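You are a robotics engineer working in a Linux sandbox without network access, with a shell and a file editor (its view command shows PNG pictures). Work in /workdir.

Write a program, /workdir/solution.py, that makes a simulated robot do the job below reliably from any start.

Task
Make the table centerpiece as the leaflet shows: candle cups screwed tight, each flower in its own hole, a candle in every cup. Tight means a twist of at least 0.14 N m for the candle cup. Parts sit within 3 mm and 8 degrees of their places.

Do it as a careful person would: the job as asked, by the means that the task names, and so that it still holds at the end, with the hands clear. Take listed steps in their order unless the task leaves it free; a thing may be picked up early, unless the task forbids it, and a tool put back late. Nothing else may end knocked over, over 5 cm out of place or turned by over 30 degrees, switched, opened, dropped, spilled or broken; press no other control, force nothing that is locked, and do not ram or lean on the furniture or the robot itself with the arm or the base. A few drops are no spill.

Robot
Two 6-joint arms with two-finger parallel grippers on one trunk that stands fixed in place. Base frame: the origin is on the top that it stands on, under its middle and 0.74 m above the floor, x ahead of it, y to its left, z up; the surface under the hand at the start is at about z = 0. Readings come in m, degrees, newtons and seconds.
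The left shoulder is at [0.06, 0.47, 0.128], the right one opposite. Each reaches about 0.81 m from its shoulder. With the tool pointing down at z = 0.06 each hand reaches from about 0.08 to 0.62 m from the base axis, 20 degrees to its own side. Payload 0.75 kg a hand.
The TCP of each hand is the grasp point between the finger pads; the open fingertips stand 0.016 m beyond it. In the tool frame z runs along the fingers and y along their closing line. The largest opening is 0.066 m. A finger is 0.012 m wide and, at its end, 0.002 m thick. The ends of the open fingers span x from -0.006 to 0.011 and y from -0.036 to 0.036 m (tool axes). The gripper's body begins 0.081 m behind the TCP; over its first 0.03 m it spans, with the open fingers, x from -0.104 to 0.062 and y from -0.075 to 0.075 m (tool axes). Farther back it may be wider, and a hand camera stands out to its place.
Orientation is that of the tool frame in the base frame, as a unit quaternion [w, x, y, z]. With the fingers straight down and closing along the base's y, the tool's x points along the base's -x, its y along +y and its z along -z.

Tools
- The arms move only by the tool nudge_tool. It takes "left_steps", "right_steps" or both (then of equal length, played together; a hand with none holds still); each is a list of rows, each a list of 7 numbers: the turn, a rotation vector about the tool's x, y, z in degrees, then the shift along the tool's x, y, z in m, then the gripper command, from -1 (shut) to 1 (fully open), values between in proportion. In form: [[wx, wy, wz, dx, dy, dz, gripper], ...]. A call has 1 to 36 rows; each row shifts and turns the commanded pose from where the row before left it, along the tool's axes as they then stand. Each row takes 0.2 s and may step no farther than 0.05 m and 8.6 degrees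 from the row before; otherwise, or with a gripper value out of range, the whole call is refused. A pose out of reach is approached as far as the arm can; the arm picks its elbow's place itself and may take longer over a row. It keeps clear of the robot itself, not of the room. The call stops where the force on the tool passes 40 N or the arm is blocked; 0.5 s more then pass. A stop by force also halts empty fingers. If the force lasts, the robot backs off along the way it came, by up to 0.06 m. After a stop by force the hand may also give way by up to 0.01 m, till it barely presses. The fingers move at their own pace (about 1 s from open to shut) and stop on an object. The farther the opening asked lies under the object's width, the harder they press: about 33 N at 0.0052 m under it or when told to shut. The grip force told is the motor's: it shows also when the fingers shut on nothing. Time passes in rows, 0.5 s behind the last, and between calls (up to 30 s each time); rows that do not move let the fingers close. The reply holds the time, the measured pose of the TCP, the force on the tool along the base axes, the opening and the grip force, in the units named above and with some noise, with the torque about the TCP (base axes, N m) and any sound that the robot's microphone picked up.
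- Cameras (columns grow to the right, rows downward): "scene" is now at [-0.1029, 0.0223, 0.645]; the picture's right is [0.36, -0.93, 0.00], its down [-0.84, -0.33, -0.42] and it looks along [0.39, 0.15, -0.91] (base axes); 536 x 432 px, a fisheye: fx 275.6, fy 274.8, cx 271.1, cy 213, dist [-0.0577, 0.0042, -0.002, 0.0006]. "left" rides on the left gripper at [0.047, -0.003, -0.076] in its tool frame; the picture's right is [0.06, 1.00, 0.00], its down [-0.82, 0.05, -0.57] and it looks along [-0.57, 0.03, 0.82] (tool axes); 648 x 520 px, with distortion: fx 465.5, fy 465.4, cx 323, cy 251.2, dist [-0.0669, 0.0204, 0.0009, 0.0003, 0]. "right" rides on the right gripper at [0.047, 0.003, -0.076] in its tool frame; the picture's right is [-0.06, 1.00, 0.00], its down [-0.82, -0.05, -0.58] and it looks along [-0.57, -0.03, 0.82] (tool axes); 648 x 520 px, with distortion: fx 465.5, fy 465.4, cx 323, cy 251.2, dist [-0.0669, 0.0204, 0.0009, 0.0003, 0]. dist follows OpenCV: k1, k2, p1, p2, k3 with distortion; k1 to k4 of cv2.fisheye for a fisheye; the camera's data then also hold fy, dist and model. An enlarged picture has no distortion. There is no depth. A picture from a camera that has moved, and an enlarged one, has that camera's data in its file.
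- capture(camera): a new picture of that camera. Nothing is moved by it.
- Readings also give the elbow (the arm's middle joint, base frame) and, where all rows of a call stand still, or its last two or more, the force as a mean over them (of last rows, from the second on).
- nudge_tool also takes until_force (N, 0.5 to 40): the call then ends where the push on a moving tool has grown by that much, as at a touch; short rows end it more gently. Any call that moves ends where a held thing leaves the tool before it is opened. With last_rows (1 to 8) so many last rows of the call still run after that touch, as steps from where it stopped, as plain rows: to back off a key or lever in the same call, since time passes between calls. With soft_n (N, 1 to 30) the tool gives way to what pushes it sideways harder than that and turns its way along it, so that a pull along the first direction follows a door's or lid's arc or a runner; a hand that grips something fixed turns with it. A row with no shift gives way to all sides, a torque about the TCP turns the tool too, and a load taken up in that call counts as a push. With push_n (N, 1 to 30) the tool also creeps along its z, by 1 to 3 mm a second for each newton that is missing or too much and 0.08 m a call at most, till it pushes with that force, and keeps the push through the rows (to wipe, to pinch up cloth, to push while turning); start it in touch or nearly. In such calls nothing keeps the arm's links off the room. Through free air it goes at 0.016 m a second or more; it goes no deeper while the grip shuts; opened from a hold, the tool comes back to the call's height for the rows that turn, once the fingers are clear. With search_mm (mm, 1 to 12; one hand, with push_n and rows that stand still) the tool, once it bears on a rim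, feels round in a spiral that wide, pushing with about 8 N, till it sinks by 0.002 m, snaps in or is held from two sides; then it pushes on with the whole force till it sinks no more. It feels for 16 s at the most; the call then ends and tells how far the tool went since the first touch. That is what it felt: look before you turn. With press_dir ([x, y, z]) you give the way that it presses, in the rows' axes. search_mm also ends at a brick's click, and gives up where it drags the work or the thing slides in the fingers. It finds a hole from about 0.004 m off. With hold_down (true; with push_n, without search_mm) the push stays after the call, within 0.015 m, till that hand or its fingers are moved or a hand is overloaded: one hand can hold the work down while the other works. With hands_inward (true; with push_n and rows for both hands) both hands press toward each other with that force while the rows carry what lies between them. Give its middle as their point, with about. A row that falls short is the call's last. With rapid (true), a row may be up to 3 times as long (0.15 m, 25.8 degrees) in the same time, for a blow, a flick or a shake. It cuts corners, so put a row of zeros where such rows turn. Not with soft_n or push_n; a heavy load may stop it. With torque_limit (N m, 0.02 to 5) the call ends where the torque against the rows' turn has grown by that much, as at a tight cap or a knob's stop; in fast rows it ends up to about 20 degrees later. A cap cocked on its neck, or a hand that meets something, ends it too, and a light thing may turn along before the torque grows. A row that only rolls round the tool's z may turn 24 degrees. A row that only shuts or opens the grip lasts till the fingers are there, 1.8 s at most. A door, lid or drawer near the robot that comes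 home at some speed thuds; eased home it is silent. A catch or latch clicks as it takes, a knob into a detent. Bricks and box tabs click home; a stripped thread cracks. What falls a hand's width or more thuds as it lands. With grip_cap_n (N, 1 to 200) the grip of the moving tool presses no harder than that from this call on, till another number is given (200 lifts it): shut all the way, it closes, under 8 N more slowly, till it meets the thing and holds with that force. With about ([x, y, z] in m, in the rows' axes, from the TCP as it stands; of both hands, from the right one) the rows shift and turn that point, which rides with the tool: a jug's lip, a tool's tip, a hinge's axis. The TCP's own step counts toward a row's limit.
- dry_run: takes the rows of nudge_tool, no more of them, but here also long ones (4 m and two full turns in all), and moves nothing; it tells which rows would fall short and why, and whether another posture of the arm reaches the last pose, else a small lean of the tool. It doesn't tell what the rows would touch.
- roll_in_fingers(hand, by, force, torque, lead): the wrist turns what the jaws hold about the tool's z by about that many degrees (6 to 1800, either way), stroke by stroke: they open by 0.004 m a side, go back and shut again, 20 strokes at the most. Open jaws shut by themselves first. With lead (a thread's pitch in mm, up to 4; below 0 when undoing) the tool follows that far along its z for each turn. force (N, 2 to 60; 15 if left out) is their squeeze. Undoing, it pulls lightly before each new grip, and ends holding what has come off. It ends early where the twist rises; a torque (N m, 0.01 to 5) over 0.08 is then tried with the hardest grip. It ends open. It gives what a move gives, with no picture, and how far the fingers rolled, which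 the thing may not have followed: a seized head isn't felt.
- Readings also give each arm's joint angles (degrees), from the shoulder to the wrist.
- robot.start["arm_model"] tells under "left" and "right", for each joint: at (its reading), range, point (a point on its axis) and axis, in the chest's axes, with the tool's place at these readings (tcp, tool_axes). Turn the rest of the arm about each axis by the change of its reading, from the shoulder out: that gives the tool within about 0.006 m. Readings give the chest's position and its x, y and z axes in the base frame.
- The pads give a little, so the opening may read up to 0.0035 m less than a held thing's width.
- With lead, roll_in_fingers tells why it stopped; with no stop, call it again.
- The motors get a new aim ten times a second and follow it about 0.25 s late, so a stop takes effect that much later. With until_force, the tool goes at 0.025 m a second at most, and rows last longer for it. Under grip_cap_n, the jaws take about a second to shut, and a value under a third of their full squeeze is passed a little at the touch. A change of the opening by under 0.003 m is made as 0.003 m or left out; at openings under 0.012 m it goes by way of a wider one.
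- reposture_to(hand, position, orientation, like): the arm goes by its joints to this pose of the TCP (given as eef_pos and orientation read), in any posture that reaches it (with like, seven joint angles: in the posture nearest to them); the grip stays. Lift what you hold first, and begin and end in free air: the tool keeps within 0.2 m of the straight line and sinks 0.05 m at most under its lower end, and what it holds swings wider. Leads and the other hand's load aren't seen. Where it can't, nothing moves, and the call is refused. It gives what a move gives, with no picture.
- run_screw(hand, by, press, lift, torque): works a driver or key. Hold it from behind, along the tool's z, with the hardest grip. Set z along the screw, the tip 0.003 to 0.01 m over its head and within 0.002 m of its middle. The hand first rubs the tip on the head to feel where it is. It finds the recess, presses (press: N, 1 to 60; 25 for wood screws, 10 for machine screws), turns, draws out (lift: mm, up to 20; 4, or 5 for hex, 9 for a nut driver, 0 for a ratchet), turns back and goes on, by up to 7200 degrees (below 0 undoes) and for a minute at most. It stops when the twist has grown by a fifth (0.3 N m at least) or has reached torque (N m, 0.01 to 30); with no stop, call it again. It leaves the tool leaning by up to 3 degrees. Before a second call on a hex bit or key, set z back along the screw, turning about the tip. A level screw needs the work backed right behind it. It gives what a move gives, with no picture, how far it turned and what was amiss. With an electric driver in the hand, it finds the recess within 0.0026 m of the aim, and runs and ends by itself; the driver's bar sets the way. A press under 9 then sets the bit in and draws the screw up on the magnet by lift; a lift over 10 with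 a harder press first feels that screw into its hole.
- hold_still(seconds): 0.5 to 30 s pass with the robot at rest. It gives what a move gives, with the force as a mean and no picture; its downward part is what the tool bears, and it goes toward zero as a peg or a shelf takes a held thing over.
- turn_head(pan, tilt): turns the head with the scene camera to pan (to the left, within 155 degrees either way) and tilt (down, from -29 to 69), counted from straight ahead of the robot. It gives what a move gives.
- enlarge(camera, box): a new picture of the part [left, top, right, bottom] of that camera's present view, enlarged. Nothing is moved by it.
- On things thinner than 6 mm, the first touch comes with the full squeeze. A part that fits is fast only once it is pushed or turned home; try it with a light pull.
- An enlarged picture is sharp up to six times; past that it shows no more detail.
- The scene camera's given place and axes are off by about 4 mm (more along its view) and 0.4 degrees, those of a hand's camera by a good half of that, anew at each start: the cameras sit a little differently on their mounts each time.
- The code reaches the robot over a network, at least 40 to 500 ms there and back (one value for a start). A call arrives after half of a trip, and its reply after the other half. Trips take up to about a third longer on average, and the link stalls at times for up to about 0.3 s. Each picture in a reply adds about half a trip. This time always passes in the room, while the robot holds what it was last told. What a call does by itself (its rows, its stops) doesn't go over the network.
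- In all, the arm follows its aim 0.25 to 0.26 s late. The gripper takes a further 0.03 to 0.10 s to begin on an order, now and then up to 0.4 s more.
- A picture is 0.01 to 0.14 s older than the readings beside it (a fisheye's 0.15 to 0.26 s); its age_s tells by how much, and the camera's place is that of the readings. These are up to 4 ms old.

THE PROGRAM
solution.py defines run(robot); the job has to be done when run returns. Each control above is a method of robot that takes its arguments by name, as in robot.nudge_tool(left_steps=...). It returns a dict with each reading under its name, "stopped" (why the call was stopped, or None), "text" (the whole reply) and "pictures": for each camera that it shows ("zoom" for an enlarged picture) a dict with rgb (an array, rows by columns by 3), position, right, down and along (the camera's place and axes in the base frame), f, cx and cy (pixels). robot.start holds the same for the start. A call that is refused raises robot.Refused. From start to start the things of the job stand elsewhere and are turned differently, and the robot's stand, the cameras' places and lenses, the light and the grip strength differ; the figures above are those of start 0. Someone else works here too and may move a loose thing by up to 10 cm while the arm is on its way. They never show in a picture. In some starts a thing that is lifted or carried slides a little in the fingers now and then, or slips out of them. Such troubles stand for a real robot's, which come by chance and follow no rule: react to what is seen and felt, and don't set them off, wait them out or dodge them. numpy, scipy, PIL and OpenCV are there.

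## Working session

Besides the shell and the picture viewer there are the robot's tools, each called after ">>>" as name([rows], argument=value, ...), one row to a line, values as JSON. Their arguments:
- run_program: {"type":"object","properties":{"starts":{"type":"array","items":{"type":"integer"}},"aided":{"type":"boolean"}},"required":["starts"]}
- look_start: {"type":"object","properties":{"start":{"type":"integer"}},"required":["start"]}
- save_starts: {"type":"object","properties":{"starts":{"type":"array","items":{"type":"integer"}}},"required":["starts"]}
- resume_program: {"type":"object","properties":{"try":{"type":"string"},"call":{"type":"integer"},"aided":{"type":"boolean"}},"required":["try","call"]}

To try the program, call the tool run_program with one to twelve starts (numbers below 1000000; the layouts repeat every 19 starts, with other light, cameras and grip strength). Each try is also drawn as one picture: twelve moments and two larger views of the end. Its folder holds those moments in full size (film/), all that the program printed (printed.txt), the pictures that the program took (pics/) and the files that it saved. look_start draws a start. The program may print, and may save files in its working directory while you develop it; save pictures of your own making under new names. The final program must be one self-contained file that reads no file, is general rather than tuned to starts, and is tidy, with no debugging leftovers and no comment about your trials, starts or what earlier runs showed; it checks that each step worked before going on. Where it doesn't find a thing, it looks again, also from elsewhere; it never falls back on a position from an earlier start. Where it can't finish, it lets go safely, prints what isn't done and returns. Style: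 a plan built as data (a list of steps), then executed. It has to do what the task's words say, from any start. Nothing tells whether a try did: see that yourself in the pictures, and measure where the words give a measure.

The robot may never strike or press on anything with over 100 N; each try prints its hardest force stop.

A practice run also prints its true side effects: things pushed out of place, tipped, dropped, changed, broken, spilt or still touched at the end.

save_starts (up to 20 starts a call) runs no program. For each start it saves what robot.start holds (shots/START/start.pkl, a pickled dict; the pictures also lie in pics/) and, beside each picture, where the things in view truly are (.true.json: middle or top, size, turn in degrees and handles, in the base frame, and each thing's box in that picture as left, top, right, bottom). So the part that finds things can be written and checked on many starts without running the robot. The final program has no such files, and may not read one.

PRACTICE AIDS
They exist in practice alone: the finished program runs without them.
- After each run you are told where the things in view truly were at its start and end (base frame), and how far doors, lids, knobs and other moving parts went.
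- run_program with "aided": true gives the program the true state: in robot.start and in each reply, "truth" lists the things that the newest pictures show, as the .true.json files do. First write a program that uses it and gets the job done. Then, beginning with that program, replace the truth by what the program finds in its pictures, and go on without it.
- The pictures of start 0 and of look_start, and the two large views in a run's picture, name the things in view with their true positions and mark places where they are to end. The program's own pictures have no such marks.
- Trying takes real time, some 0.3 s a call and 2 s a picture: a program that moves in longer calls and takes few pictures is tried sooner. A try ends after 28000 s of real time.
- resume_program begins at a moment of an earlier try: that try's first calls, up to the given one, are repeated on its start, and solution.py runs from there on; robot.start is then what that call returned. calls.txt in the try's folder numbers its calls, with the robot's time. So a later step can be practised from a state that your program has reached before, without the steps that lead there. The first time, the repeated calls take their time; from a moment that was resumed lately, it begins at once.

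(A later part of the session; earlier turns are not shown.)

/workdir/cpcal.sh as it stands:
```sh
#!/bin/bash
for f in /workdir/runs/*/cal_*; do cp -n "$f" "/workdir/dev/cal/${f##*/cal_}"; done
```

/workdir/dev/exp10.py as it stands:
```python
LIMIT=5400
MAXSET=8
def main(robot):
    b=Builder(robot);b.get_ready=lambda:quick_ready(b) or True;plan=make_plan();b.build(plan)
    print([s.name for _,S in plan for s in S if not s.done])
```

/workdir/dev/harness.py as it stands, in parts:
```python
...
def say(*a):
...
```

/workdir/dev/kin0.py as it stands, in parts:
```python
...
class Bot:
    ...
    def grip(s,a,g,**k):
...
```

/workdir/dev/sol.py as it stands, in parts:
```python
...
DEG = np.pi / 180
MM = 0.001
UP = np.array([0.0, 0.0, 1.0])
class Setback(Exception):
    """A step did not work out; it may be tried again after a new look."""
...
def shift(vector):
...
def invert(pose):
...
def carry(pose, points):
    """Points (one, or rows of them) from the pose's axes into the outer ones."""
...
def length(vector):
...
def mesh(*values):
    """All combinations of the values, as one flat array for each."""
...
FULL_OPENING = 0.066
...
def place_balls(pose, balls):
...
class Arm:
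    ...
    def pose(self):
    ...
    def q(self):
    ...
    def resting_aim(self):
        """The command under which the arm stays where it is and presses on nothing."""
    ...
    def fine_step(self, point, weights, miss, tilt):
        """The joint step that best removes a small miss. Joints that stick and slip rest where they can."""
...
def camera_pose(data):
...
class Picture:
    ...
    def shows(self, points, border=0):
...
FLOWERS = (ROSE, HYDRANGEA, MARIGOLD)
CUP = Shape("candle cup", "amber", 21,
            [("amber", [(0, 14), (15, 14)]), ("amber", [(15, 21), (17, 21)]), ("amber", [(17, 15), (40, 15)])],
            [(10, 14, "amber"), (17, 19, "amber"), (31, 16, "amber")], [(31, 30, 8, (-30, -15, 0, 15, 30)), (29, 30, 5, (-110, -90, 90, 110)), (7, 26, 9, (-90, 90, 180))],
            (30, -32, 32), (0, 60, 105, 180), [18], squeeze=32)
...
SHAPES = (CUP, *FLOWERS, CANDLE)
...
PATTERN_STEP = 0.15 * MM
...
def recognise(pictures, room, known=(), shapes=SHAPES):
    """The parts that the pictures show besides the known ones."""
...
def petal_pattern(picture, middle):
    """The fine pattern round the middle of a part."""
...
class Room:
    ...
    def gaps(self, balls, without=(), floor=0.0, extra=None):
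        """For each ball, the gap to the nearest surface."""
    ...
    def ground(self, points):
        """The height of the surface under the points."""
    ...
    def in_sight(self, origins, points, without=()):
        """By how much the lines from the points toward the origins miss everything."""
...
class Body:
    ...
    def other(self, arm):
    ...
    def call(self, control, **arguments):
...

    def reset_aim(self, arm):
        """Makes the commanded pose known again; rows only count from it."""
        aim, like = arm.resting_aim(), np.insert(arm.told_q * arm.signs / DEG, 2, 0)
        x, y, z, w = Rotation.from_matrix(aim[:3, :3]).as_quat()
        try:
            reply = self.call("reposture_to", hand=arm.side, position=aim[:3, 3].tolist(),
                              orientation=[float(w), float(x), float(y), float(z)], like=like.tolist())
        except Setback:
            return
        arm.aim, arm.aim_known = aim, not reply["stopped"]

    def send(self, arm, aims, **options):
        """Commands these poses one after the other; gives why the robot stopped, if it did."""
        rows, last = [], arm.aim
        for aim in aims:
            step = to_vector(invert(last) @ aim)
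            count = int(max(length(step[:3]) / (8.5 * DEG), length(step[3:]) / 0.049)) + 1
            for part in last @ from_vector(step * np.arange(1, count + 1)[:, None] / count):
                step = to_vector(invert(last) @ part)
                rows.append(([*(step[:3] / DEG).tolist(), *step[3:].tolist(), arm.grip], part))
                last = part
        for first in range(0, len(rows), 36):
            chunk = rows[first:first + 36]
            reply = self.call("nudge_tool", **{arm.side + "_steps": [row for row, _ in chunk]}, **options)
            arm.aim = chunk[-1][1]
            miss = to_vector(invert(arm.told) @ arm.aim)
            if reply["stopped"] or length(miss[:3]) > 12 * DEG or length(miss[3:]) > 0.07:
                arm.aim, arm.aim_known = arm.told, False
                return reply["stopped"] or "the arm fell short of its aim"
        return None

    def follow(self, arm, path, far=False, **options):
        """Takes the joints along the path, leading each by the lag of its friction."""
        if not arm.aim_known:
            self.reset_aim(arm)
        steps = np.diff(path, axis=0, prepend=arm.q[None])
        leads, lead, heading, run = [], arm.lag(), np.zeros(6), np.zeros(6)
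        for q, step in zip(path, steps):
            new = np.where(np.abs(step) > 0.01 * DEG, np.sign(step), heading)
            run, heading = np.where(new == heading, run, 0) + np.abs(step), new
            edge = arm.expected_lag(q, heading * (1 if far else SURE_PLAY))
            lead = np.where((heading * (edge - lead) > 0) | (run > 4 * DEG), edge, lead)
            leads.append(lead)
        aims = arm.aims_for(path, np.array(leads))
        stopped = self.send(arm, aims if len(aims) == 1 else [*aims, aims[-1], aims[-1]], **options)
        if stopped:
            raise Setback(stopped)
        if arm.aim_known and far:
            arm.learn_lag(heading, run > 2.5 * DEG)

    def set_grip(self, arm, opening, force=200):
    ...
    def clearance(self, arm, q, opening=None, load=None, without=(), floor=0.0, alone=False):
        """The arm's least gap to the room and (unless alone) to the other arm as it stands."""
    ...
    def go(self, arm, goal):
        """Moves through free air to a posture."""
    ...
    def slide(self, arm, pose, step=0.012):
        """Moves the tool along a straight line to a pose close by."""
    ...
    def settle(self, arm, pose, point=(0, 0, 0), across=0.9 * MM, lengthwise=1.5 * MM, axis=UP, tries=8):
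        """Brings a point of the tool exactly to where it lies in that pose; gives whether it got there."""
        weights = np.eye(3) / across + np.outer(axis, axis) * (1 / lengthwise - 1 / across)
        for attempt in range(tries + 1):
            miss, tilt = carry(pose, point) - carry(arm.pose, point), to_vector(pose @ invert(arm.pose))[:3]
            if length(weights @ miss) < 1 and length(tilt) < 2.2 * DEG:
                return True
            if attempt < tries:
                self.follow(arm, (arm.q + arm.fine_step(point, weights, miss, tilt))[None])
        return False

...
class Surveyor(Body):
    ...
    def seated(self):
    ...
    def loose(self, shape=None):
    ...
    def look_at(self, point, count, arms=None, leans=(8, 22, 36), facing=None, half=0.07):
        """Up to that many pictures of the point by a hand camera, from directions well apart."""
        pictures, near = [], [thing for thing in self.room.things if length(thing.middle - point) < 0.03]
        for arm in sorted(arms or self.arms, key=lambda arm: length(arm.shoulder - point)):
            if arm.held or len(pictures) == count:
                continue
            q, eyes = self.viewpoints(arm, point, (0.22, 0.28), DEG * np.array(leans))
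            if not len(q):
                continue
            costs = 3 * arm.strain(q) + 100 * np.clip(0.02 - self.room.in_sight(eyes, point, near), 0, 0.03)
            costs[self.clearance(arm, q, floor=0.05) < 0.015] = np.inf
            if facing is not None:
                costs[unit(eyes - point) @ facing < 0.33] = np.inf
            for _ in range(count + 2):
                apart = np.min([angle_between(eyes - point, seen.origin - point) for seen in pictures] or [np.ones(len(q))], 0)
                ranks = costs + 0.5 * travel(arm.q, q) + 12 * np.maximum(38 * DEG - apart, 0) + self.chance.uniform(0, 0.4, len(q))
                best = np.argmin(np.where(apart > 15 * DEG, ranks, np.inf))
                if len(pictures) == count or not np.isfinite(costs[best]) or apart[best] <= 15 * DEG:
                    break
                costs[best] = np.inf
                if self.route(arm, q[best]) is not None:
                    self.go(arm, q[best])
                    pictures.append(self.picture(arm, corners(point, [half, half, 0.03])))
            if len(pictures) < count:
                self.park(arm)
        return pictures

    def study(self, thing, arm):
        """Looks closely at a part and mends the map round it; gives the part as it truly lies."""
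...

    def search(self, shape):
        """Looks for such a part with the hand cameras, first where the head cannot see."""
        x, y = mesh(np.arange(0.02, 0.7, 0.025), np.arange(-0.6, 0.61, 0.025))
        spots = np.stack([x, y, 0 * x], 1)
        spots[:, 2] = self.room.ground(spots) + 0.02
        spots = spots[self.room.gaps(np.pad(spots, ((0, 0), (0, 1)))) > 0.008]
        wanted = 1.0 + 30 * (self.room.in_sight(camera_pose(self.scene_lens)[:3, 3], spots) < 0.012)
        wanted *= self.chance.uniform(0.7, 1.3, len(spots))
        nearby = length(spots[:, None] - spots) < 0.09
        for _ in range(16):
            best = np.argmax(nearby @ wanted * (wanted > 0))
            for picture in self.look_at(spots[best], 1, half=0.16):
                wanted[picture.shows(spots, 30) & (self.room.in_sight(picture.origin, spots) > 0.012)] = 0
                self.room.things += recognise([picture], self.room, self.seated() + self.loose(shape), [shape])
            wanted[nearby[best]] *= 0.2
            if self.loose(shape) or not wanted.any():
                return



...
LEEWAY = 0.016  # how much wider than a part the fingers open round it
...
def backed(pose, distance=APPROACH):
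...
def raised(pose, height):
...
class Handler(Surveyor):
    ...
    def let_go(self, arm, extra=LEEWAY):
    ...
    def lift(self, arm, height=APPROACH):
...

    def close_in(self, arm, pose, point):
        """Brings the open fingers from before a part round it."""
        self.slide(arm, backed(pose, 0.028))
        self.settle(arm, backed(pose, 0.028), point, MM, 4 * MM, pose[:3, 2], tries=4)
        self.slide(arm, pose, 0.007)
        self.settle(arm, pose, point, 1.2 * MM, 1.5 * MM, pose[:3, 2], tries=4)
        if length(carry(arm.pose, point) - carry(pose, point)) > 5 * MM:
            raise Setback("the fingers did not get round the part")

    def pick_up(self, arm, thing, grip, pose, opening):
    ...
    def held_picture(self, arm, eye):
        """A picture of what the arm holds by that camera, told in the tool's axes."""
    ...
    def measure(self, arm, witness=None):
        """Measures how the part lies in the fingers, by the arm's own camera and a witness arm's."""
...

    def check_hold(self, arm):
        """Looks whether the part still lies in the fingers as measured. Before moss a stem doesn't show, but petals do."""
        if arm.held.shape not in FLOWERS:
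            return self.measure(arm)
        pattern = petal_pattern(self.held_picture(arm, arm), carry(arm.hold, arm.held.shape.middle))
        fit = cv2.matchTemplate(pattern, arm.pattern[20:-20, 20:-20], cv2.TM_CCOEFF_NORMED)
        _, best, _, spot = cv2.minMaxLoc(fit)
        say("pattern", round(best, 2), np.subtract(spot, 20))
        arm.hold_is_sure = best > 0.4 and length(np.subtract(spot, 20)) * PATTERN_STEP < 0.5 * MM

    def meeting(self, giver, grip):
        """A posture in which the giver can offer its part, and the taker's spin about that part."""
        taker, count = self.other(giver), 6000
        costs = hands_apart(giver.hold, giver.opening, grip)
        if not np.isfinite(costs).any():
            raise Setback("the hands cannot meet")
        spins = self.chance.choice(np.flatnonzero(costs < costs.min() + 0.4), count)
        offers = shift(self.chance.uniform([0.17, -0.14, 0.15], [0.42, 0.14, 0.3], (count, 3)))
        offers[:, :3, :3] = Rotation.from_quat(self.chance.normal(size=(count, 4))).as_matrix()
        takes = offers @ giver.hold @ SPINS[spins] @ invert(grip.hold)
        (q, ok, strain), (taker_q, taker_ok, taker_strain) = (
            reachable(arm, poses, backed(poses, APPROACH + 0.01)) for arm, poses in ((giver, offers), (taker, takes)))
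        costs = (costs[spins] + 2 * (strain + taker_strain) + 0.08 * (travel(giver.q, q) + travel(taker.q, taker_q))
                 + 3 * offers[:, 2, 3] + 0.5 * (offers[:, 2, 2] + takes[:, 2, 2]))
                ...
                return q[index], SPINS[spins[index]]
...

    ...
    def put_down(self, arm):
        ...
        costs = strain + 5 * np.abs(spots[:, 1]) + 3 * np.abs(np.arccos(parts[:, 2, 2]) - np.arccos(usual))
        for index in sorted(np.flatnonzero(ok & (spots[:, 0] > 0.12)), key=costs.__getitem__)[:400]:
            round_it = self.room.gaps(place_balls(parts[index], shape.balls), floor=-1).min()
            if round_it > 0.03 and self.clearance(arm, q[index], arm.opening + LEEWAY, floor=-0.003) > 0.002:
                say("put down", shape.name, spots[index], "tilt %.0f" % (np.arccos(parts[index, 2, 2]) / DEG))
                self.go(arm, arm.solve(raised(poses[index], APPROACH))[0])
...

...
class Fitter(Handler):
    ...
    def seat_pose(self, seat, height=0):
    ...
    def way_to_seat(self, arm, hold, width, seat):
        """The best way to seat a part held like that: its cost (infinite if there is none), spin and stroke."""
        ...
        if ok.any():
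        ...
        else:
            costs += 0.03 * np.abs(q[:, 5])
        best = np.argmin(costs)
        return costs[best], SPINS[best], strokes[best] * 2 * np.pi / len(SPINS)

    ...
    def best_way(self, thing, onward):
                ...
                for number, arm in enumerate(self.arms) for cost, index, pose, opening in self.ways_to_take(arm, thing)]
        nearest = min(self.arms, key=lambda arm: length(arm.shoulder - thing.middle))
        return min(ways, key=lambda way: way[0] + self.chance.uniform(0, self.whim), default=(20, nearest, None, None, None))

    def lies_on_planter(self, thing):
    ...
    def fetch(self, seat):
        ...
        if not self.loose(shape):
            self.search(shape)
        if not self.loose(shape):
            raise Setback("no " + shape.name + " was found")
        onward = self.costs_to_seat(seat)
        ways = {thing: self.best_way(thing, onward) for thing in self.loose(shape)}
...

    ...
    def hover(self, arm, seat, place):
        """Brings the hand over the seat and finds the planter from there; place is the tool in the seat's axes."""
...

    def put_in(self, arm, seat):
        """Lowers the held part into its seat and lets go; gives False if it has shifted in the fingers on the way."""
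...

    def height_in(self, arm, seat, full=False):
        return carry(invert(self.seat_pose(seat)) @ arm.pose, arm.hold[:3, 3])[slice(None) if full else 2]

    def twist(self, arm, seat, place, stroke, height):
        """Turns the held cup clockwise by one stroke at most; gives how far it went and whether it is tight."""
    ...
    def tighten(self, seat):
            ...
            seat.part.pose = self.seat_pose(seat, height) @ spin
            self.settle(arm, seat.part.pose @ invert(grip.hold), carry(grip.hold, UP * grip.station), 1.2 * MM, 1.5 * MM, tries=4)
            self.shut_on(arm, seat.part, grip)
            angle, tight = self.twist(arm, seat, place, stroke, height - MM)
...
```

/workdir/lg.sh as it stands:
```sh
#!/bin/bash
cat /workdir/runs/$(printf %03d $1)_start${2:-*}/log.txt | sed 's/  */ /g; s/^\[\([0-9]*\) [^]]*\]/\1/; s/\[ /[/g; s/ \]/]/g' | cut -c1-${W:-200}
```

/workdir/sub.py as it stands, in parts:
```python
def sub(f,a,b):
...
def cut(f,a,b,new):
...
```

```bash
cd /workdir; cat sub.py; cat > /tmp/e.py <<'E'
from sub import *
cut(60,'    def reset_aim(self, arm):','    def send(self','''    def command(self, arm, aim):
        """Commands one pose outright, which is more exact than a row; gives whether the robot took it."""
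        x, y, z, w = Rotation.from_matrix(aim[:3, :3]).as_quat().tolist()
        try:
            reply = self.call("reposture_to", hand=arm.side, position=aim[:3, 3].tolist(), orientation=[w, x, y, z],
                              like=np.insert(arm.told_q * arm.signs / DEG, 2, 0).tolist())
        except Setback:
            return False
        arm.aim, arm.aim_known = arm.told if reply["stopped"] else aim, not reply["stopped"]
        return True

    def reset_aim(self, arm):
        """Makes the commanded pose known again; rows only count from it."""
        self.command(arm, arm.resting_aim())

''')
sub(60,'''    def follow(self, arm, path, far=False, **options):''','''    def follow(self, arm, path, far=False, fine=False, **options):''')
sub(60,'''        stopped = self.send(arm, aims if len(aims) == 1''','''        if fine and self.command(arm, aims[-1]):
            return
        stopped = self.send(arm, aims if len(aims) == 1''')
sub(60,'''                self.follow(arm, (arm.q + arm.fine_step(point, weights, miss, tilt))[None])''','''                self.follow(arm, (arm.q + arm.fine_step(point, weights, miss, tilt))[None], fine=length(miss) < 0.012)''')
sub(70,'''            costs[self.clearance(arm, q, floor=0.05) < 0.015] = np.inf''','''            costs[self.clearance(arm, q, FULL_OPENING, floor=0.05) < 0.015] = np.inf''')
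sub(70,'''                    self.go(arm, q[best])
                    pictures.append(''','''                    self.go(arm, q[best])
                    if arm.grip < 1:
                        self.set_grip(arm, FULL_OPENING)
                    pictures.append(''')
cut(70,'    def search(self, shape):',None,'''    def nearest_arm(self, thing):
        return min(self.arms, key=lambda arm: length(arm.shoulder - thing.middle))

    def search(self, shape):
        """Looks for such a part with the hand cameras; first at doubtful things of its colour and where the head cannot see."""
        x, y = mesh(np.arange(0.02, 0.7, 0.025), np.arange(-0.6, 0.61, 0.025))
        spots = np.stack([x, y, 0 * x], 1)
        spots[:, 2] = self.room.ground(spots) + 0.02
        spots = spots[self.room.gaps(np.pad(spots, ((0, 0), (0, 1))), self.loose()) > 0.008]
        wanted = 1.0 + 30 * (self.room.in_sight(camera_pose(self.scene_lens)[:3, 3], spots) < 0.012)
        alike = [other for other in SHAPES if other.colour == shape.colour]
        for thing in self.loose():
            wanted[np.argmin(length(spots - thing.middle))] += 2000 * (1 - thing.quality) * (thing.shape in alike)
        wanted *= self.chance.uniform(0.7, 1.3, len(spots))
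        nearby = length(spots[:, None] - spots) < 0.09
        for _ in range(16):
            best = np.argmax(nearby @ wanted * (wanted > 0) + wanted)
            for picture in self.look_at(spots[best], 1, half=0.16):
                wanted[picture.shows(spots, 30) & (self.room.in_sight(picture.origin, spots) > 0.012)] = 0
                for thing in recognise([picture], self.room, self.seated(), alike):
                    if thing.shape is shape:
                        with suppress(Setback):
                            return self.study(thing, self.nearest_arm(thing))
            wanted[nearby[best]] *= 0.2
        raise Setback("no " + shape.name + " was found")
''')
cut(80,'        for index in sorted(np.flatnonzero(ok & (spots[:, 0] > 0.12))','                say("put down"','''        ok &= (spots[:, 0] > 0.12) & (self.room.gaps(place_balls(parts, shape.balls), floor=-1).min(1) > 0.03)
        for index in sorted(np.flatnonzero(ok), key=costs.__getitem__)[:400]:
            if self.clearance(arm, q[index], arm.opening + LEEWAY, floor=-0.003) > 0.002:
''')
sub(80,'''    def close_in(self, arm, pose, point):
        """Brings the open fingers from before a part round it."""
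        self.slide(arm, backed(pose, 0.028))
        self.settle(arm, backed(pose, 0.028), point, MM, 4 * MM, pose[:3, 2], tries=4)
        self.slide(arm, pose, 0.007)
        self.settle(arm, pose, point, 1.2 * MM, 1.5 * MM, pose[:3, 2], tries=4)
        if length(carry(arm.pose, point) - carry(pose, point)) > 5 * MM:
            raise Setback("the fingers did not get round the part")
''','''    def line_up(self, arm, pose, point):
        """Gets the open fingers exactly round a part."""
        self.settle(arm, pose, point, 1.2 * MM, 1.5 * MM, pose[:3, 2], tries=5)
        if length(carry(arm.pose, point) - carry(pose, point)) > 4 * MM:
            raise Setback("the fingers did not get round the part")

    def close_in(self, arm, pose, point):
        """Brings the open fingers from before a part round it."""
        self.slide(arm, backed(pose, 0.028))
        self.settle(arm, backed(pose, 0.028), point, MM, 4 * MM, pose[:3, 2], tries=4)
        self.slide(arm, pose, 0.007)
        self.line_up(arm, pose, point)
''')
cut(80,'    def check_hold(self, arm):','    def meeting(','''    def drift(self, arm):
        """How far the held flower has moved in the fingers since it was measured. Before moss a stem doesn't show, but petals do."""
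        pattern = petal_pattern(self.held_picture(arm, arm), carry(arm.hold, arm.held.shape.middle))
        _, best, _, spot = cv2.minMaxLoc(cv2.matchTemplate(pattern, arm.pattern[20:-20, 20:-20], cv2.TM_CCOEFF_NORMED))
        say("pattern", round(best, 2), np.subtract(spot, 20))
        return length(np.subtract(spot, 20)) * PATTERN_STEP if best > 0.4 else np.inf

    def check_hold(self, arm):
        """Looks whether the part still lies in the fingers as measured."""
        if arm.held.shape in FLOWERS:
            arm.hold_is_sure = self.drift(arm) < 0.5 * MM
        else:
            self.measure(arm)

''')
sub(85,'''        nearest = min(self.arms, key=lambda arm: length(arm.shoulder - thing.middle))
        return min(ways, key=lambda way: way[0] + self.chance.uniform(0, self.whim), default=(20, nearest, None, None, None))''','''        return min(ways, key=lambda way: way[0] + self.chance.uniform(0, self.whim),
                   default=(20, self.nearest_arm(thing), None, None, None))''')
sub(85,'''            self.search(shape)
        if not self.loose(shape):
            raise Setback("no " + shape.name + " was found")
''','''            self.search(shape)
''')
sub(85,'''            costs += 0.03 * np.abs(q[:, 5])
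''','''            costs += 0.03 * np.abs(q[:, 5])
        costs += 0.6 * np.maximum(np.cos(q[:, 2] - arm.crook), 0)  # a folded arm is steadier
''')
cut(85,'    def put_in(self, arm, seat):','    def height_in(','''    def enter(self, arm, seat, place):
        """Brings the part's lower end into the mouth of its seat, feeling round a little if it meets the rim."""
        tip = arm.hold[:3, 3]
        for attempt in range(4):
            aside = shift([*self.chance.normal(0, 0.8 * MM * (attempt > 0), 2), 0])
            above = self.seat_pose(seat, seat.depth + 0.005) @ aside @ place
            self.slide(arm, raised(above, 0.003), 0.008)
            self.settle(arm, above, tip, 0.7 * MM, 2.5 * MM)
            track = [self.height_in(arm, seat, True)]
            for down in MM * np.array([3, 6, 9, 12]):
                self.settle(arm, raised(above, -down), tip, 0.7 * MM, 1.5 * MM, tries=1)
                track.append(self.height_in(arm, seat, True))
            say("enter", (aside[:2, 3] * 1e3).round(1), *(np.array(track) * 1e3).round(1), arm.force)
            if seat.shape in FLOWERS and self.drift(arm) > 1.5 * MM:
                return False
            if self.height_in(arm, seat) < seat.depth - 0.003:
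                return True
        return False

    def put_in(self, arm, seat):
        """Lowers the held part into its seat and lets go; gives False if it has shifted in the fingers on the way."""
        _, spin, stroke = self.way_to_seat(arm, arm.hold, arm.opening, seat)
        self.hover(arm, seat, spin @ invert(arm.hold))
        self.check_hold(arm)
        if not arm.hold_is_sure:
            return False
        place = spin @ invert(arm.hold)
        if not self.enter(arm, seat, place):
            arm.hold_is_sure = False
            self.lift(arm, 0.04)
            raise Setback("the " + seat.shape.name + " did not go in")
        seat.tried = True
        if seat.shape is CUP:
            self.twist(arm, seat, place, stroke, 0.002)
        else:
            self.slide(arm, self.seat_pose(seat, -0.002) @ place, 0.003)
        say("down", (self.height_in(arm, seat, True) * 1e3).round(1), arm.force, arm.opening)
        self.let_go(arm, 0.01)
        self.lift(arm)
        return True

''')
sub(85,'''            self.settle(arm, seat.part.pose @ invert(grip.hold), carry(grip.hold, UP * grip.station), 1.2 * MM, 1.5 * MM, tries=4)
''','''            self.line_up(arm, seat.part.pose @ invert(grip.hold), carry(grip.hold, UP * grip.station))
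''')
E
python3 /tmp/e.py 2>&1 | tail -3; PYTHONPATH=/workdir python3 /tmp/e.py 2>&1 | tail -3; grep -n "def command\|def enter\|def drift\|def nearest_arm" src/*.py
```

```text
def sub(f,a,b):
    f='/workdir/src/'+[x for x in __import__('os').listdir('/workdir/src') if x.startswith(str(f))][0]
    s=open(f).read();assert s.count(a)==1,(f,a,s.count(a));open(f,'w').write(s.replace(a,b))
def cut(f,a,b,new):
    f='/workdir/src/'+[x for x in __import__('os').listdir('/workdir/src') if x.startswith(str(f))][0]
    s=open(f).read();assert s.count(a)==1,(f,a);i=s.index(a);j=s.index(b,i) if b else len(s);open(f,'w').write(s[:i]+new+s[j:])
    s=open(f).read();assert s.count(a)==1,(f,a,s.count(a));open(f,'w').write(s.replace(a,b))
                            ^^^^^^^^^^^^^
AssertionError: ('/workdir/src/60_motion.py', '    def follow(self, arm, path, far=False, **options):', 0)
src/60_motion.py:119:    def command(self, arm, aim):
src/60_motion.py:130:    def command(self, arm, aim):
src/70_survey.py:173:    def nearest_arm(self, thing):
src/80_handling.py:179:    def drift(self, arm):
src/85_fitting.py:136:    def enter(self, arm, seat, place):
```

```bash
cd /workdir; sed -i '130,140d' src/60_motion.py; sed -n 117,136p src/60_motion.py; grep -n "thing is thing\|room.things.remove" src/70_survey.py; python3 build.py dev/exp10.py; cat build.py
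```

```text
        return Picture(data, arm.pose @ arm.eye)

    def command(self, arm, aim):
        """Commands one pose outright, which is more exact than a row; gives whether the robot took it."""
        x, y, z, w = Rotation.from_matrix(aim[:3, :3]).as_quat().tolist()
        try:
            reply = self.call("reposture_to", hand=arm.side, position=aim[:3, 3].tolist(), orientation=[w, x, y, z],
                              like=np.insert(arm.told_q * arm.signs / DEG, 2, 0).tolist())
        except Setback:
            return False
        arm.aim, arm.aim_known = arm.told if reply["stopped"] else aim, not reply["stopped"]
        return True

    def reset_aim(self, arm):
        """Makes the commanded pose known again; rows only count from it."""
        self.command(arm, arm.resting_aim())

    def send(self, arm, aims, **options):
        """Commands these poses one after the other; gives why the robot stopped, if it did."""
        rows, last = [], arm.aim
166:                room.things.remove(other)
2100 lines
import glob,sys,re
s=''.join(open(f).read() for f in sorted(glob.glob('/workdir/src/*.py')))
if len(sys.argv)>1:
    s=s.replace('def run(robot):','def real_run(robot):')+open('/workdir/dev/harness.py').read()+'\n'+open(sys.argv[1]).read()
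    open('/workdir/dev/sol.py','w').write(s)
else:
    s=''.join(l for l in s.splitlines(True) if not re.match(r'\s*(note|say)\(',l))
open('/workdir/solution.py','w').write(s.rstrip('\n')+'\n')
compile(s,'solution.py','exec');print(len(s.splitlines()),'lines')
```

```bash
cd /workdir; python3 - <<'E'
from sub import *
sub(85,'''        place = spin @ invert(arm.hold)
        if not self.enter(arm, seat, place):
            arm.hold_is_sure = False
            self.lift(arm, 0.04)
            raise Setback("the " + seat.shape.name + " did not go in")
        seat.tried = True
''','''        place, seat.tried = spin @ invert(arm.hold), True
        if not self.enter(arm, seat, place):
            self.lift(arm, 0.04)
            arm.hold_is_sure, seat.tried = False, arm.opening < 0.003
            raise Setback("the " + seat.shape.name + " did not go in")
''')
E
sed -i 's/MAXSET=8/MAXSET=12/' dev/exp10.py; python3 build.py dev/exp10.py
```

```text
2099 lines
```

>>> run_program(starts=[2,4,5,7,13,14], aided=true)

```text
start 2: the program ran to its end; ended at 1976 s after 1373 calls; force stops 0; side effects: none; picture: runs/033_start2/film.png
truly, at the start (base frame, m): moss planter middle [0.36, -0.03, 0.028], turned -90.0 degrees; rose pick middle [0.227, 0.1, 0.013], turned 157.0 degrees; marigold pick middle [0.203, -0.169, 0.019], turned 41.0 degrees; hydrangea pick middle [0.222, -0.029, 0.02], turned 38.0 degrees; marigold pick middle [0.483, -0.101, 0.019], turned -73.0 degrees; rose pick middle [0.544, -0.253, 0.013], turned 158.0 degrees; rose pick middle [0.066, 0.167, 0.013], turned 16.0 degrees; hydrangea pick middle [0.386, -0.501, 0.02], turned -116.0 degrees; marigold pick middle [0.309, 0.455, 0.019], turned -30.0 degrees; hydrangea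 pick middle [0.179, -0.28, 0.02], turned -21.0 degrees; rose pick middle [0.198, -0.488, 0.013], turned 10.0 degrees; taper candle middle [0.49, 0.359, 0.071], turned -100.0 degrees; taper candle middle [0.48, 0.3, 0.071], turned -100.0 degrees; taper candle middle [0.47, 0.24, 0.071], turned -100.0 degrees; candle cup middle [0.41, -0.252, 0.02], turned -90.0 degrees; candle cup middle [0.525, -0.354, 0.02], turned 30.0 degrees
truly, at the end (base frame, m): moss planter middle [0.36, -0.032, 0.028], turned -90.0 degrees; rose pick middle [0.411, 0.104, 0.056], turned 171.0 degrees; marigold pick middle [0.31, -0.032, 0.055], turned 120.0 degrees; hydrangea pick middle [0.31, 0.036, 0.059], turned -151.0 degrees; marigold pick middle [0.41, 0.036, 0.055], turned -155.0 degrees; rose pick middle [0.41, -0.167, 0.056], turned 138.0 degrees; rose pick middle [0.31, 0.104, 0.056], turned 73.0 degrees; hydrangea pick middle [0.41, -0.032, 0.059], turned -178.0 degrees; marigold pick middle [0.41, -0.1, 0.055], turned -47.0 degrees; hydrangea pick middle [0.31, -0.1, 0.059], turned -159.0 degrees; rose pick middle [0.198, -0.488, 0.013], turned 10.0 degrees; taper candle middle [0.49, 0.359, 0.071], turned -100.0 degrees; taper candle middle [0.48, 0.3, 0.071], turned -100.0 degrees; taper candle middle [0.47, 0.24, 0.071], turned -100.0 degrees; candle cup middle [0.36, 0.07, 0.066], turned -47.0 degrees; candle cup middle [0.36, -0.032, 0.066], turned -147.0 degrees
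 say
    if _ST["set"]>MAXSET:raise SystemExit
                         ^^^^^^^^^^^^^^^^
SystemExit

start 4: the program ran to its end; ended at 2615 s after 1383 calls; force stops 0; side effects: none; picture: runs/033_start4/film.png
truly, at the start (base frame, m): moss planter middle [0.41, -0.033, 0.028], turned 93.0 degrees; rose pick middle [0.151, 0.247, 0.013], turned -101.0 degrees; marigold pick middle [0.395, -0.372, 0.019], turned 166.0 degrees; hydrangea pick middle [0.119, 0.16, 0.02], turned -72.0 degrees; marigold pick middle [0.223, 0.065, 0.019], turned -71.0 degrees; rose pick middle [0.174, -0.322, 0.013], turned 171.0 degrees; rose pick middle [0.349, 0.451, 0.013], turned 67.0 degrees; hydrangea pick middle [0.17, -0.13, 0.02], turned -50.0 degrees; marigold pick middle [0.253, 0.445, 0.019], turned -171.0 degrees; hydrangea pick middle [0.525, -0.31, 0.02], turned 122.0 degrees; rose pick middle [0.484, -0.516, 0.013], turned 32.0 degrees; taper candle middle [0.406, 0.308, 0.071], turned -89.0 degrees; taper candle middle [0.408, 0.248, 0.071], turned -89.0 degrees; taper candle middle [0.409, 0.188, 0.071], turned -89.0 degrees; candle cup middle [0.203, -0.01, 0.02], turned 164.0 degrees; candle cup middle [0.435, -0.272, 0.02], turned 114.0 degrees
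truly, at the end (base frame, m): moss planter middle [0.41, -0.032, 0.028], turned 93.0 degrees; rose pick middle [0.452, 0.106, 0.056], turned 49.0 degrees; marigold pick middle [0.356, 0.032, 0.055], turned -161.0 degrees; hydrangea pick middle [0.463, -0.097, 0.059], turned -55.0 degrees; marigold pick middle [0.46, -0.03, 0.055], turned -58.0 degrees; rose pick middle [0.467, -0.165, 0.056], turned 153.0 degrees; rose pick middle [0.352, 0.101, 0.056], turned 29.0 degrees; hydrangea pick middle [0.456, 0.039, 0.059], turned -131.0 degrees; marigold pick middle [0.364, -0.103, 0.055], turned 78.0 degrees; hydrangea pick middle [0.36, -0.035, 0.059], turned -27.0 degrees; rose pick middle [0.368, -0.171, 0.056], turned -147.0 degrees; taper candle middle [0.416, -0.134, 0.126], turned 160.0 degrees; taper candle middle [0.111, -0.211, 0.01], turned 130.0 degrees; taper candle middle [0.224, -0.027, 0.01], turned -146.0 degrees; candle cup middle [0.404, 0.069, 0.066], turned -27.0 degrees; candle cup middle [0.415, -0.134, 0.066], turned -94.0 degrees
 say
    if _ST["set"]>MAXSET:raise SystemExit
                         ^^^^^^^^^^^^^^^^
SystemExit

start 5: the program ran to its end; ended at 2819 s after 1709 calls; force stops 7, the hardest at 48 N; side effects: none; picture: runs/033_start5/film.png
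truly, at the start (base frame, m): moss planter middle [0.353, 0.031, 0.028], turned -89.0 degrees; rose pick middle [0.524, 0.277, 0.013], turned -147.0 degrees; marigold pick middle [0.208, -0.12, 0.019], turned 159.0 degrees; hydrangea pick middle [0.497, 0.148, 0.02], turned 86.0 degrees; marigold pick middle [0.352, 0.281, 0.018], turned 15.0 degrees; rose pick middle [0.223, -0.223, 0.013], turned -13.0 degrees; rose pick middle [0.15, 0.069, 0.013], turned -7.0 degrees; hydrangea pick middle [0.559, -0.208, 0.02], turned -111.0 degrees; marigold pick middle [0.347, 0.5, 0.019], turned -47.0 degrees; hydrangea pick middle [0.549, -0.315, 0.02], turned 24.0 degrees; rose pick middle [0.454, -0.218, 0.013], turned -166.0 degrees; taper candle middle [0.41, 0.408, 0.071], turned -90.0 degrees; taper candle middle [0.41, 0.348, 0.071], turned -90.0 degrees; taper candle middle [0.411, 0.288, 0.071], turned -90.0 degrees; candle cup middle [0.123, -0.329, 0.02], turned -6.0 degrees; candle cup middle [0.139, -0.201, 0.02], turned -3.0 degrees
truly, at the end (base frame, m): moss planter middle [0.353, 0.031, 0.028], turned -89.0 degrees; rose pick middle [0.405, -0.104, 0.056], turned 165.0 degrees; marigold pick middle [0.405, -0.036, 0.055], turned -166.0 degrees; hydrangea pick middle [0.304, -0.038, 0.059], turned -14.0 degrees; marigold pick middle [0.401, 0.101, 0.055], turned 14.0 degrees; rose pick middle [0.306, -0.106, 0.056], turned 110.0 degrees; rose pick middle [0.3, 0.166, 0.056], turned 15.0 degrees; hydrangea pick middle [0.403, 0.032, 0.059], turned -105.0 degrees; marigold pick middle [0.303, 0.031, 0.055], turned 42.0 degrees; hydrangea pick middle [0.302, 0.098, 0.059], turned -142.0 degrees; rose pick middle [0.4, 0.168, 0.056], turned -133.0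 degrees; taper candle middle [0.351, 0.133, 0.126], turned 18.0 degrees; taper candle middle [0.353, 0.031, 0.126], turned 31.0 degrees; taper candle middle [0.355, -0.071, 0.126], turned 169.0 degrees; candle cup middle [0.355, -0.071, 0.066], turned 63.0 degrees; candle cup middle [0.351, 0.133, 0.066], turned 103.0 degrees
[]

start 7: the program ran to its end; ended at 2629 s after 1705 calls; force stops 0; side effects: none; picture: runs/033_start7/film.png
truly, at the start (base frame, m): moss planter middle [0.348, -0.028, 0.028], turned -2.0 degrees; rose pick middle [0.296, 0.518, 0.013], turned -168.0 degrees; marigold pick middle [0.461, -0.231, 0.019], turned -85.0 degrees; hydrangea pick middle [0.408, 0.109, 0.02], turned -100.0 degrees; marigold pick middle [0.266, 0.17, 0.019], turned 40.0 degrees; rose pick middle [0.077, -0.079, 0.013], turned 107.0 degrees; rose pick middle [0.144, 0.19, 0.013], turned 82.0 degrees; hydrangea pick middle [0.195, -0.189, 0.019], turned 61.0 degrees; marigold pick middle [0.521, 0.281, 0.019], turned 20.0 degrees; hydrangea pick middle [0.139, -0.303, 0.02], turned 142.0 degrees; rose pick middle [0.334, -0.487, 0.034], turned 131.0 degrees; taper candle middle [0.447, 0.408, 0.071], turned -93.0 degrees; taper candle middle [0.445, 0.348, 0.071], turned -93.0 degrees; taper candle middle [0.442, 0.288, 0.071], turned -93.0 degrees; candle cup middle [0.42, -0.365, 0.02], turned -164.0 degrees; candle cup middle [0.582, -0.379, 0.02], turned 172.0 degrees
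truly, at the end (base frame, m): moss planter middle [0.348, -0.028, 0.028], turned -2.0 degrees; rose pick middle [0.482, -0.083, 0.056], turned 148.0 degrees; marigold pick middle [0.282, 0.025, 0.055], turned -150.0 degrees; hydrangea pick middle [0.414, -0.081, 0.059], turned -52.0 degrees; marigold pick middle [0.347, -0.077, 0.055], turned -24.0 degrees; rose pick middle [0.21, -0.072, 0.056], turned 73.0 degrees; rose pick middle [0.214, 0.027, 0.056], turned -17.0 degrees; hydrangea pick middle [0.278, -0.075, 0.059], turned 162.0 degrees; marigold pick middle [0.418, 0.02, 0.055], turned -14.0 degrees; hydrangea pick middle [0.35, 0.022, 0.059], turned -152.0 degrees; rose pick middle [0.486, 0.017, 0.056], turned -22.0 degrees; taper candle middle [0.246, -0.024, 0.126], turned 40.0 degrees; taper candle middle [0.45, -0.032, 0.126], turned 114.0 degrees; taper candle middle [0.348, -0.028, 0.126], turned 79.0 degrees; candle cup middle [0.348, -0.028, 0.066], turned 18.0 degrees; candle cup middle [0.45, -0.032, 0.066], turned -83.0 degrees
[]

start 13: the program ran to its end; ended at 2369 s after 1435 calls; force stops 0; side effects: none; picture: runs/033_start13/film.png
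truly, at the start (base frame, m): moss planter middle [0.36, -0.023, 0.028], turned -3.0 degrees; rose pick middle [0.168, 0.333, 0.013], turned -167.0 degrees; marigold pick middle [0.413, -0.459, 0.019], turned 62.0 degrees; hydrangea pick middle [0.323, 0.155, 0.02], turned 63.0 degrees; marigold pick middle [0.424, 0.147, 0.019], turned 81.0 degrees; rose pick middle [0.275, -0.448, 0.012], turned -65.0 degrees; rose pick middle [0.438, 0.381, 0.013], turned -51.0 degrees; hydrangea pick middle [0.432, -0.29, 0.02], turned 65.0 degrees; marigold pick middle [0.196, 0.124, 0.019], turned 164.0 degrees; hydrangea pick middle [0.188, -0.335, 0.02], turned -1.0 degrees; rose pick middle [0.101, -0.261, 0.013], turned 56.0 degrees; taper candle middle [0.504, 0.233, 0.071], turned -87.0 degrees; taper candle middle [0.507, 0.174, 0.071], turned -87.0 degrees; taper candle middle [0.511, 0.114, 0.071], turned -87.0 degrees; candle cup middle [0.514, -0.278, 0.02], turned 97.0 degrees; candle cup middle [0.494, -0.378, 0.02], turned -98.0 degrees
truly, at the end (base frame, m): moss planter middle [0.359, -0.023, 0.028], turned -3.0 degrees; rose pick middle [0.226, 0.034, 0.056], turned 150.0 degrees; marigold pick middle [0.357, -0.073, 0.055], turned -170.0 degrees; hydrangea pick middle [0.362, 0.027, 0.059], turned -34.0 degrees; marigold pick middle [0.43, 0.023, 0.055], turned -108.0 degrees; rose pick middle [0.221, -0.066, 0.056], turned 12.0 degrees; rose pick middle [0.493, -0.08, 0.056], turned -51.0 degrees; hydrangea pick middle [0.289, -0.069, 0.059], turned -167.0 degrees; marigold pick middle [0.294, 0.031, 0.055], turned -17.0 degrees; hydrangea pick middle [0.425, -0.076, 0.059], turned 27.0 degrees; rose pick middle [0.498, 0.02, 0.056], turned -123.0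 degrees; taper candle middle [0.258, -0.018, 0.126], turned 133.0 degrees; taper candle middle [0.36, -0.023, 0.126], turned 89.0 degrees; taper candle middle [0.461, -0.028, 0.126], turned 116.0 degrees; candle cup middle [0.258, -0.017, 0.066], turned -78.0 degrees; candle cup middle [0.461, -0.028, 0.066], turned 19.0 degrees
[]

start 14: the program ran to its end; ended at 2659 s after 1662 calls; force stops 0; side effects: none; picture: runs/033_start14/film.png
truly, at the start (base frame, m): moss planter middle [0.346, 0.039, 0.028], turned -93.0 degrees; rose pick middle [0.188, -0.054, 0.013], turned -149.0 degrees; marigold pick middle [0.569, -0.38, 0.019], turned -67.0 degrees; hydrangea pick middle [0.62, 0.294, 0.02], turned 128.0 degrees; marigold pick middle [0.249, 0.426, 0.04], turned 134.0 degrees; rose pick middle [0.503, -0.049, 0.013], turned 1.0 degrees; rose pick middle [0.052, 0.195, 0.013], turned 105.0 degrees; hydrangea pick middle [0.066, -0.244, 0.02], turned -89.0 degrees; marigold pick middle [0.198, 0.032, 0.019], turned 93.0 degrees; hydrangea pick middle [0.252, -0.182, 0.019], turned -70.0 degrees; rose pick middle [0.487, -0.268, 0.013], turned -68.0 degrees; taper candle middle [0.419, 0.402, 0.071], turned -91.0 degrees; taper candle middle [0.418, 0.342, 0.071], turned -91.0 degrees; taper candle middle [0.417, 0.282, 0.071], turned -91.0 degrees; candle cup middle [0.282, -0.446, 0.02], turned -108.0 degrees; candle cup middle [0.475, -0.46, 0.02], turned 156.0 degrees
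truly, at the end (base frame, m): moss planter middle [0.347, 0.039, 0.028], turned -93.0 degrees; rose pick middle [0.403, 0.172, 0.056], turned 42.0 degrees; marigold pick middle [0.297, 0.041, 0.055], turned 11.0 degrees; hydrangea pick middle [0.294, -0.026, 0.059], turned -30.0 degrees; marigold pick middle [0.4, 0.105, 0.055], turned 41.0 degrees; rose pick middle [0.391, -0.099, 0.056], turned -155.0 degrees; rose pick middle [0.304, 0.177, 0.056], turned -113.0 degrees; hydrangea pick middle [0.3, 0.11, 0.059], turned -157.0 degrees; marigold pick middle [0.394, -0.031, 0.055], turned -33.0 degrees; hydrangea pick middle [0.397, 0.037, 0.059], turned 27.0 degrees; rose pick middle [0.291, -0.094, 0.056], turned 42.0 degrees; taper candle middle [0.347, 0.039, 0.126], turned 80.0 degrees; taper candle middle [0.352, 0.141, 0.126], turned -84.0 degrees; taper candle middle [0.342, -0.063, 0.126], turned 160.0 degrees; candle cup middle [0.352, 0.141, 0.066], turned -15.0 degrees; candle cup middle [0.342, -0.063, 0.066], turned -37.0 degrees
[]
```

```bash
cd /workdir; ./cpcal.sh; for s in 2 4 5 7 13 14; do echo "--- $s"; W=130 ./lg.sh 33 $s | grep "SETBACK\|STOPPED\|SOUND\|LOST\|push\|put down\|NO MOSS" | grep -v "torque grew"; done
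```

```text
--- 2
583 SETBACK the arm fell short of its aim
612 SETBACK the fingers did not get round the part
640 SETBACK the fingers did not get round the part
663 SETBACK the arm fell short of its aim
684 SETBACK the arm fell short of its aim
711 SETBACK the arm fell short of its aim
733 SETBACK the arm fell short of its aim
756 SETBACK the arm fell short of its aim
782 SETBACK the arm fell short of its aim
806 SETBACK the arm fell short of its aim
895 SETBACK the hydrangea has been moved
972 NO MOSS
1142 SETBACK the marigold did not go in
 say("SETBACK", setback if isinstance(setback, Setback) else traceback.format_exc())
--- 4
871 push [0.321 -0.338 -0.] [-0.027 -0.001 -0.] right [0.397 -0.323 0.034] cost -0.1423903682885806
1008 SETBACK the candle is not seen well in the fingers
1023 SETBACK the candle is not seen well in the fingers
1025 put down candle [0.225 -0.002 0.012] tilt 90
1057 STOPPED row 9 (left hand): the held thing left the tool
1057 SETBACK stopped in row 9 (left hand): the held thing left the tool; the commanded pose is now the measured one
1058 LOST candle
1100 SETBACK the candle is not seen well in the fingers
1106 SETBACK the candle is not seen well in the fingers
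1108 put down candle [0.148 0.031 0.012] tilt 90
1158 SETBACK the candle is not seen well in the fingers
1184 SETBACK the candle is not seen well in the fingers
1190 SETBACK the candle has shifted in the fingers
1193 put down candle [0.16 -0.096 0.012] tilt 90
1310 SETBACK the candle is not seen well in the fingers
1334 SETBACK the candle is not seen well in the fingers
1345 SETBACK the candle is not seen well in the fingers
1346 put down candle [0.127 -0.198 0.012] tilt 90
1366 SETBACK the candle is not where it seemed to be
 say("SETBACK", setback if isinstance(setback, Setback) else traceback.format_exc())
--- 5
434 SETBACK the rose has shifted in the fingers
584 push [0.286 -0.302 -0.] [0.027 -0.002 0.] right [0.21 -0.284 0.034] cost -0.338295244519337
943 push [0.276 0.322 -0.] [-0.027 0.001 0.] left [0.356 0.32 0.034] cost 0.7043222296273386
950 STOPPED stopped (left hand): the force on the tool passed its limit at 40 N (the readings are from after the stop)
954 STOPPED stopped (left hand): the force on the tool passed its limit at 40 N (the readings are from after the stop)
954 SETBACK the fingers did not get round the part
1029 push [0.276 0.322 -0.] [-0.027 0.001 -0.] left [0.356 0.32 0.034] cost 0.7099335915711136
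1037 STOPPED stopped (left hand): the force on the tool passed its limit at 41 N (the readings are from after the stop)
1041 STOPPED row 1 (left hand): the force on the tool passed its limit at 40 N (the readings are from after the stop)
1041 SETBACK stopped in row 1 (left hand): the force on the tool passed its limit at 40 N (the readings are from after the stop); 
1057 push [0.276 0.322 -0.] [-0.027 0.001 0.] left [0.356 0.319 0.034] cost 0.680450638286754
1065 STOPPED stopped (left hand): the force on the tool passed its limit at 40 N (the readings are from after the stop)
1069 STOPPED row 1 (left hand): the force on the tool passed its limit at 48 N (the readings are from after the stop)
1069 SETBACK stopped in row 1 (left hand): the force on the tool passed its limit at 48 N (the readings are from after the stop); 
1085 push [0.274 0.324 -0.] [-0.027 0.001 -0.] left [0.352 0.353 0.032] cost 1.4174046222155308
1107 push [0.26 0.322 -0.] [-0.027 -0. 0.] left [0.337 0.322 0.034] cost 0.115919302368798
1205 SETBACK the marigold did not go in
1225 SETBACK the marigold did not go in
1349 STOPPED row 11 (left hand): the force on the tool passed its limit at 45 N (the readings are from after the stop) (hand on th
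1349 SETBACK stopped in row 11 (left hand): the force on the tool passed its limit at 45 N (the readings are from after the stop) 
1352 put down marigold [0.132 0.02 0.019] tilt 90
1540 SETBACK the candle is not seen well in the fingers
1543 SETBACK no clear way for the left arm
1546 SETBACK no clear way for the left arm
1553 SETBACK the candle is not seen well in the fingers
1644 SETBACK the candle is not seen well in the fingers
--- 7
397 SETBACK the rose has shifted in the fingers
401 SETBACK the arm fell short of its aim
406 put down rose [0.151 0.122 0.02] tilt 71
970 SETBACK the marigold did not go in
1109 NO MOSS
1121 NO MOSS
1234 SETBACK the candle is not seen well in the fingers
1279 SETBACK the candle is not seen well in the fingers
1281 put down candle [0.414 0.126 0.012] tilt 90
1403 SETBACK the candle is not seen well in the fingers
1447 SETBACK the candle is not seen well in the fingers
1453 SETBACK the candle has shifted in the fingers
1455 put down candle [0.181 -0.213 0.012] tilt 90
--- 13
445 push [0.297 -0.343 -0.] [0. 0.027 0.] right [0.288 -0.447 0.034] cost -0.32561145279138004
542 push [0.257 0.308 0.] [0.026 0.007 0.] left [0.186 0.277 0.034] cost -0.0885125381725802
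884 NO MOSS
944 NO MOSS
1006 NO MOSS
1110 SETBACK the candle is not seen well in the fingers
1126 SETBACK the candle is not seen well in the fingers
1128 put down candle [0.194 -0.181 0.012] tilt 90
1250 SETBACK the candle is not seen well in the fingers
1261 SETBACK the candle is not seen well in the fingers
1263 put down candle [0.133 -0. 0.112] tilt 0
--- 14
78 put down candle cup [0.125 -0.004 0.019] tilt 0
730 SETBACK the hydrangea did not go in
1083 SETBACK the marigold did not go in
1121 SETBACK the marigold did not go in
1122 put down marigold [0.209 0.058 0.031] tilt 58
1317 SETBACK the candle is not seen well in the fingers
1324 SETBACK the candle is not seen well in the fingers
1326 put down candle [0.189 -0.012 0.012] tilt 90
1509 SETBACK the candle is not seen well in the fingers
1511 put down candle [0.134 0. 0.088] tilt 0
1564 SETBACK the candle is not seen well in the fingers
1585 SETBACK the candle is not seen well in the fingers
```

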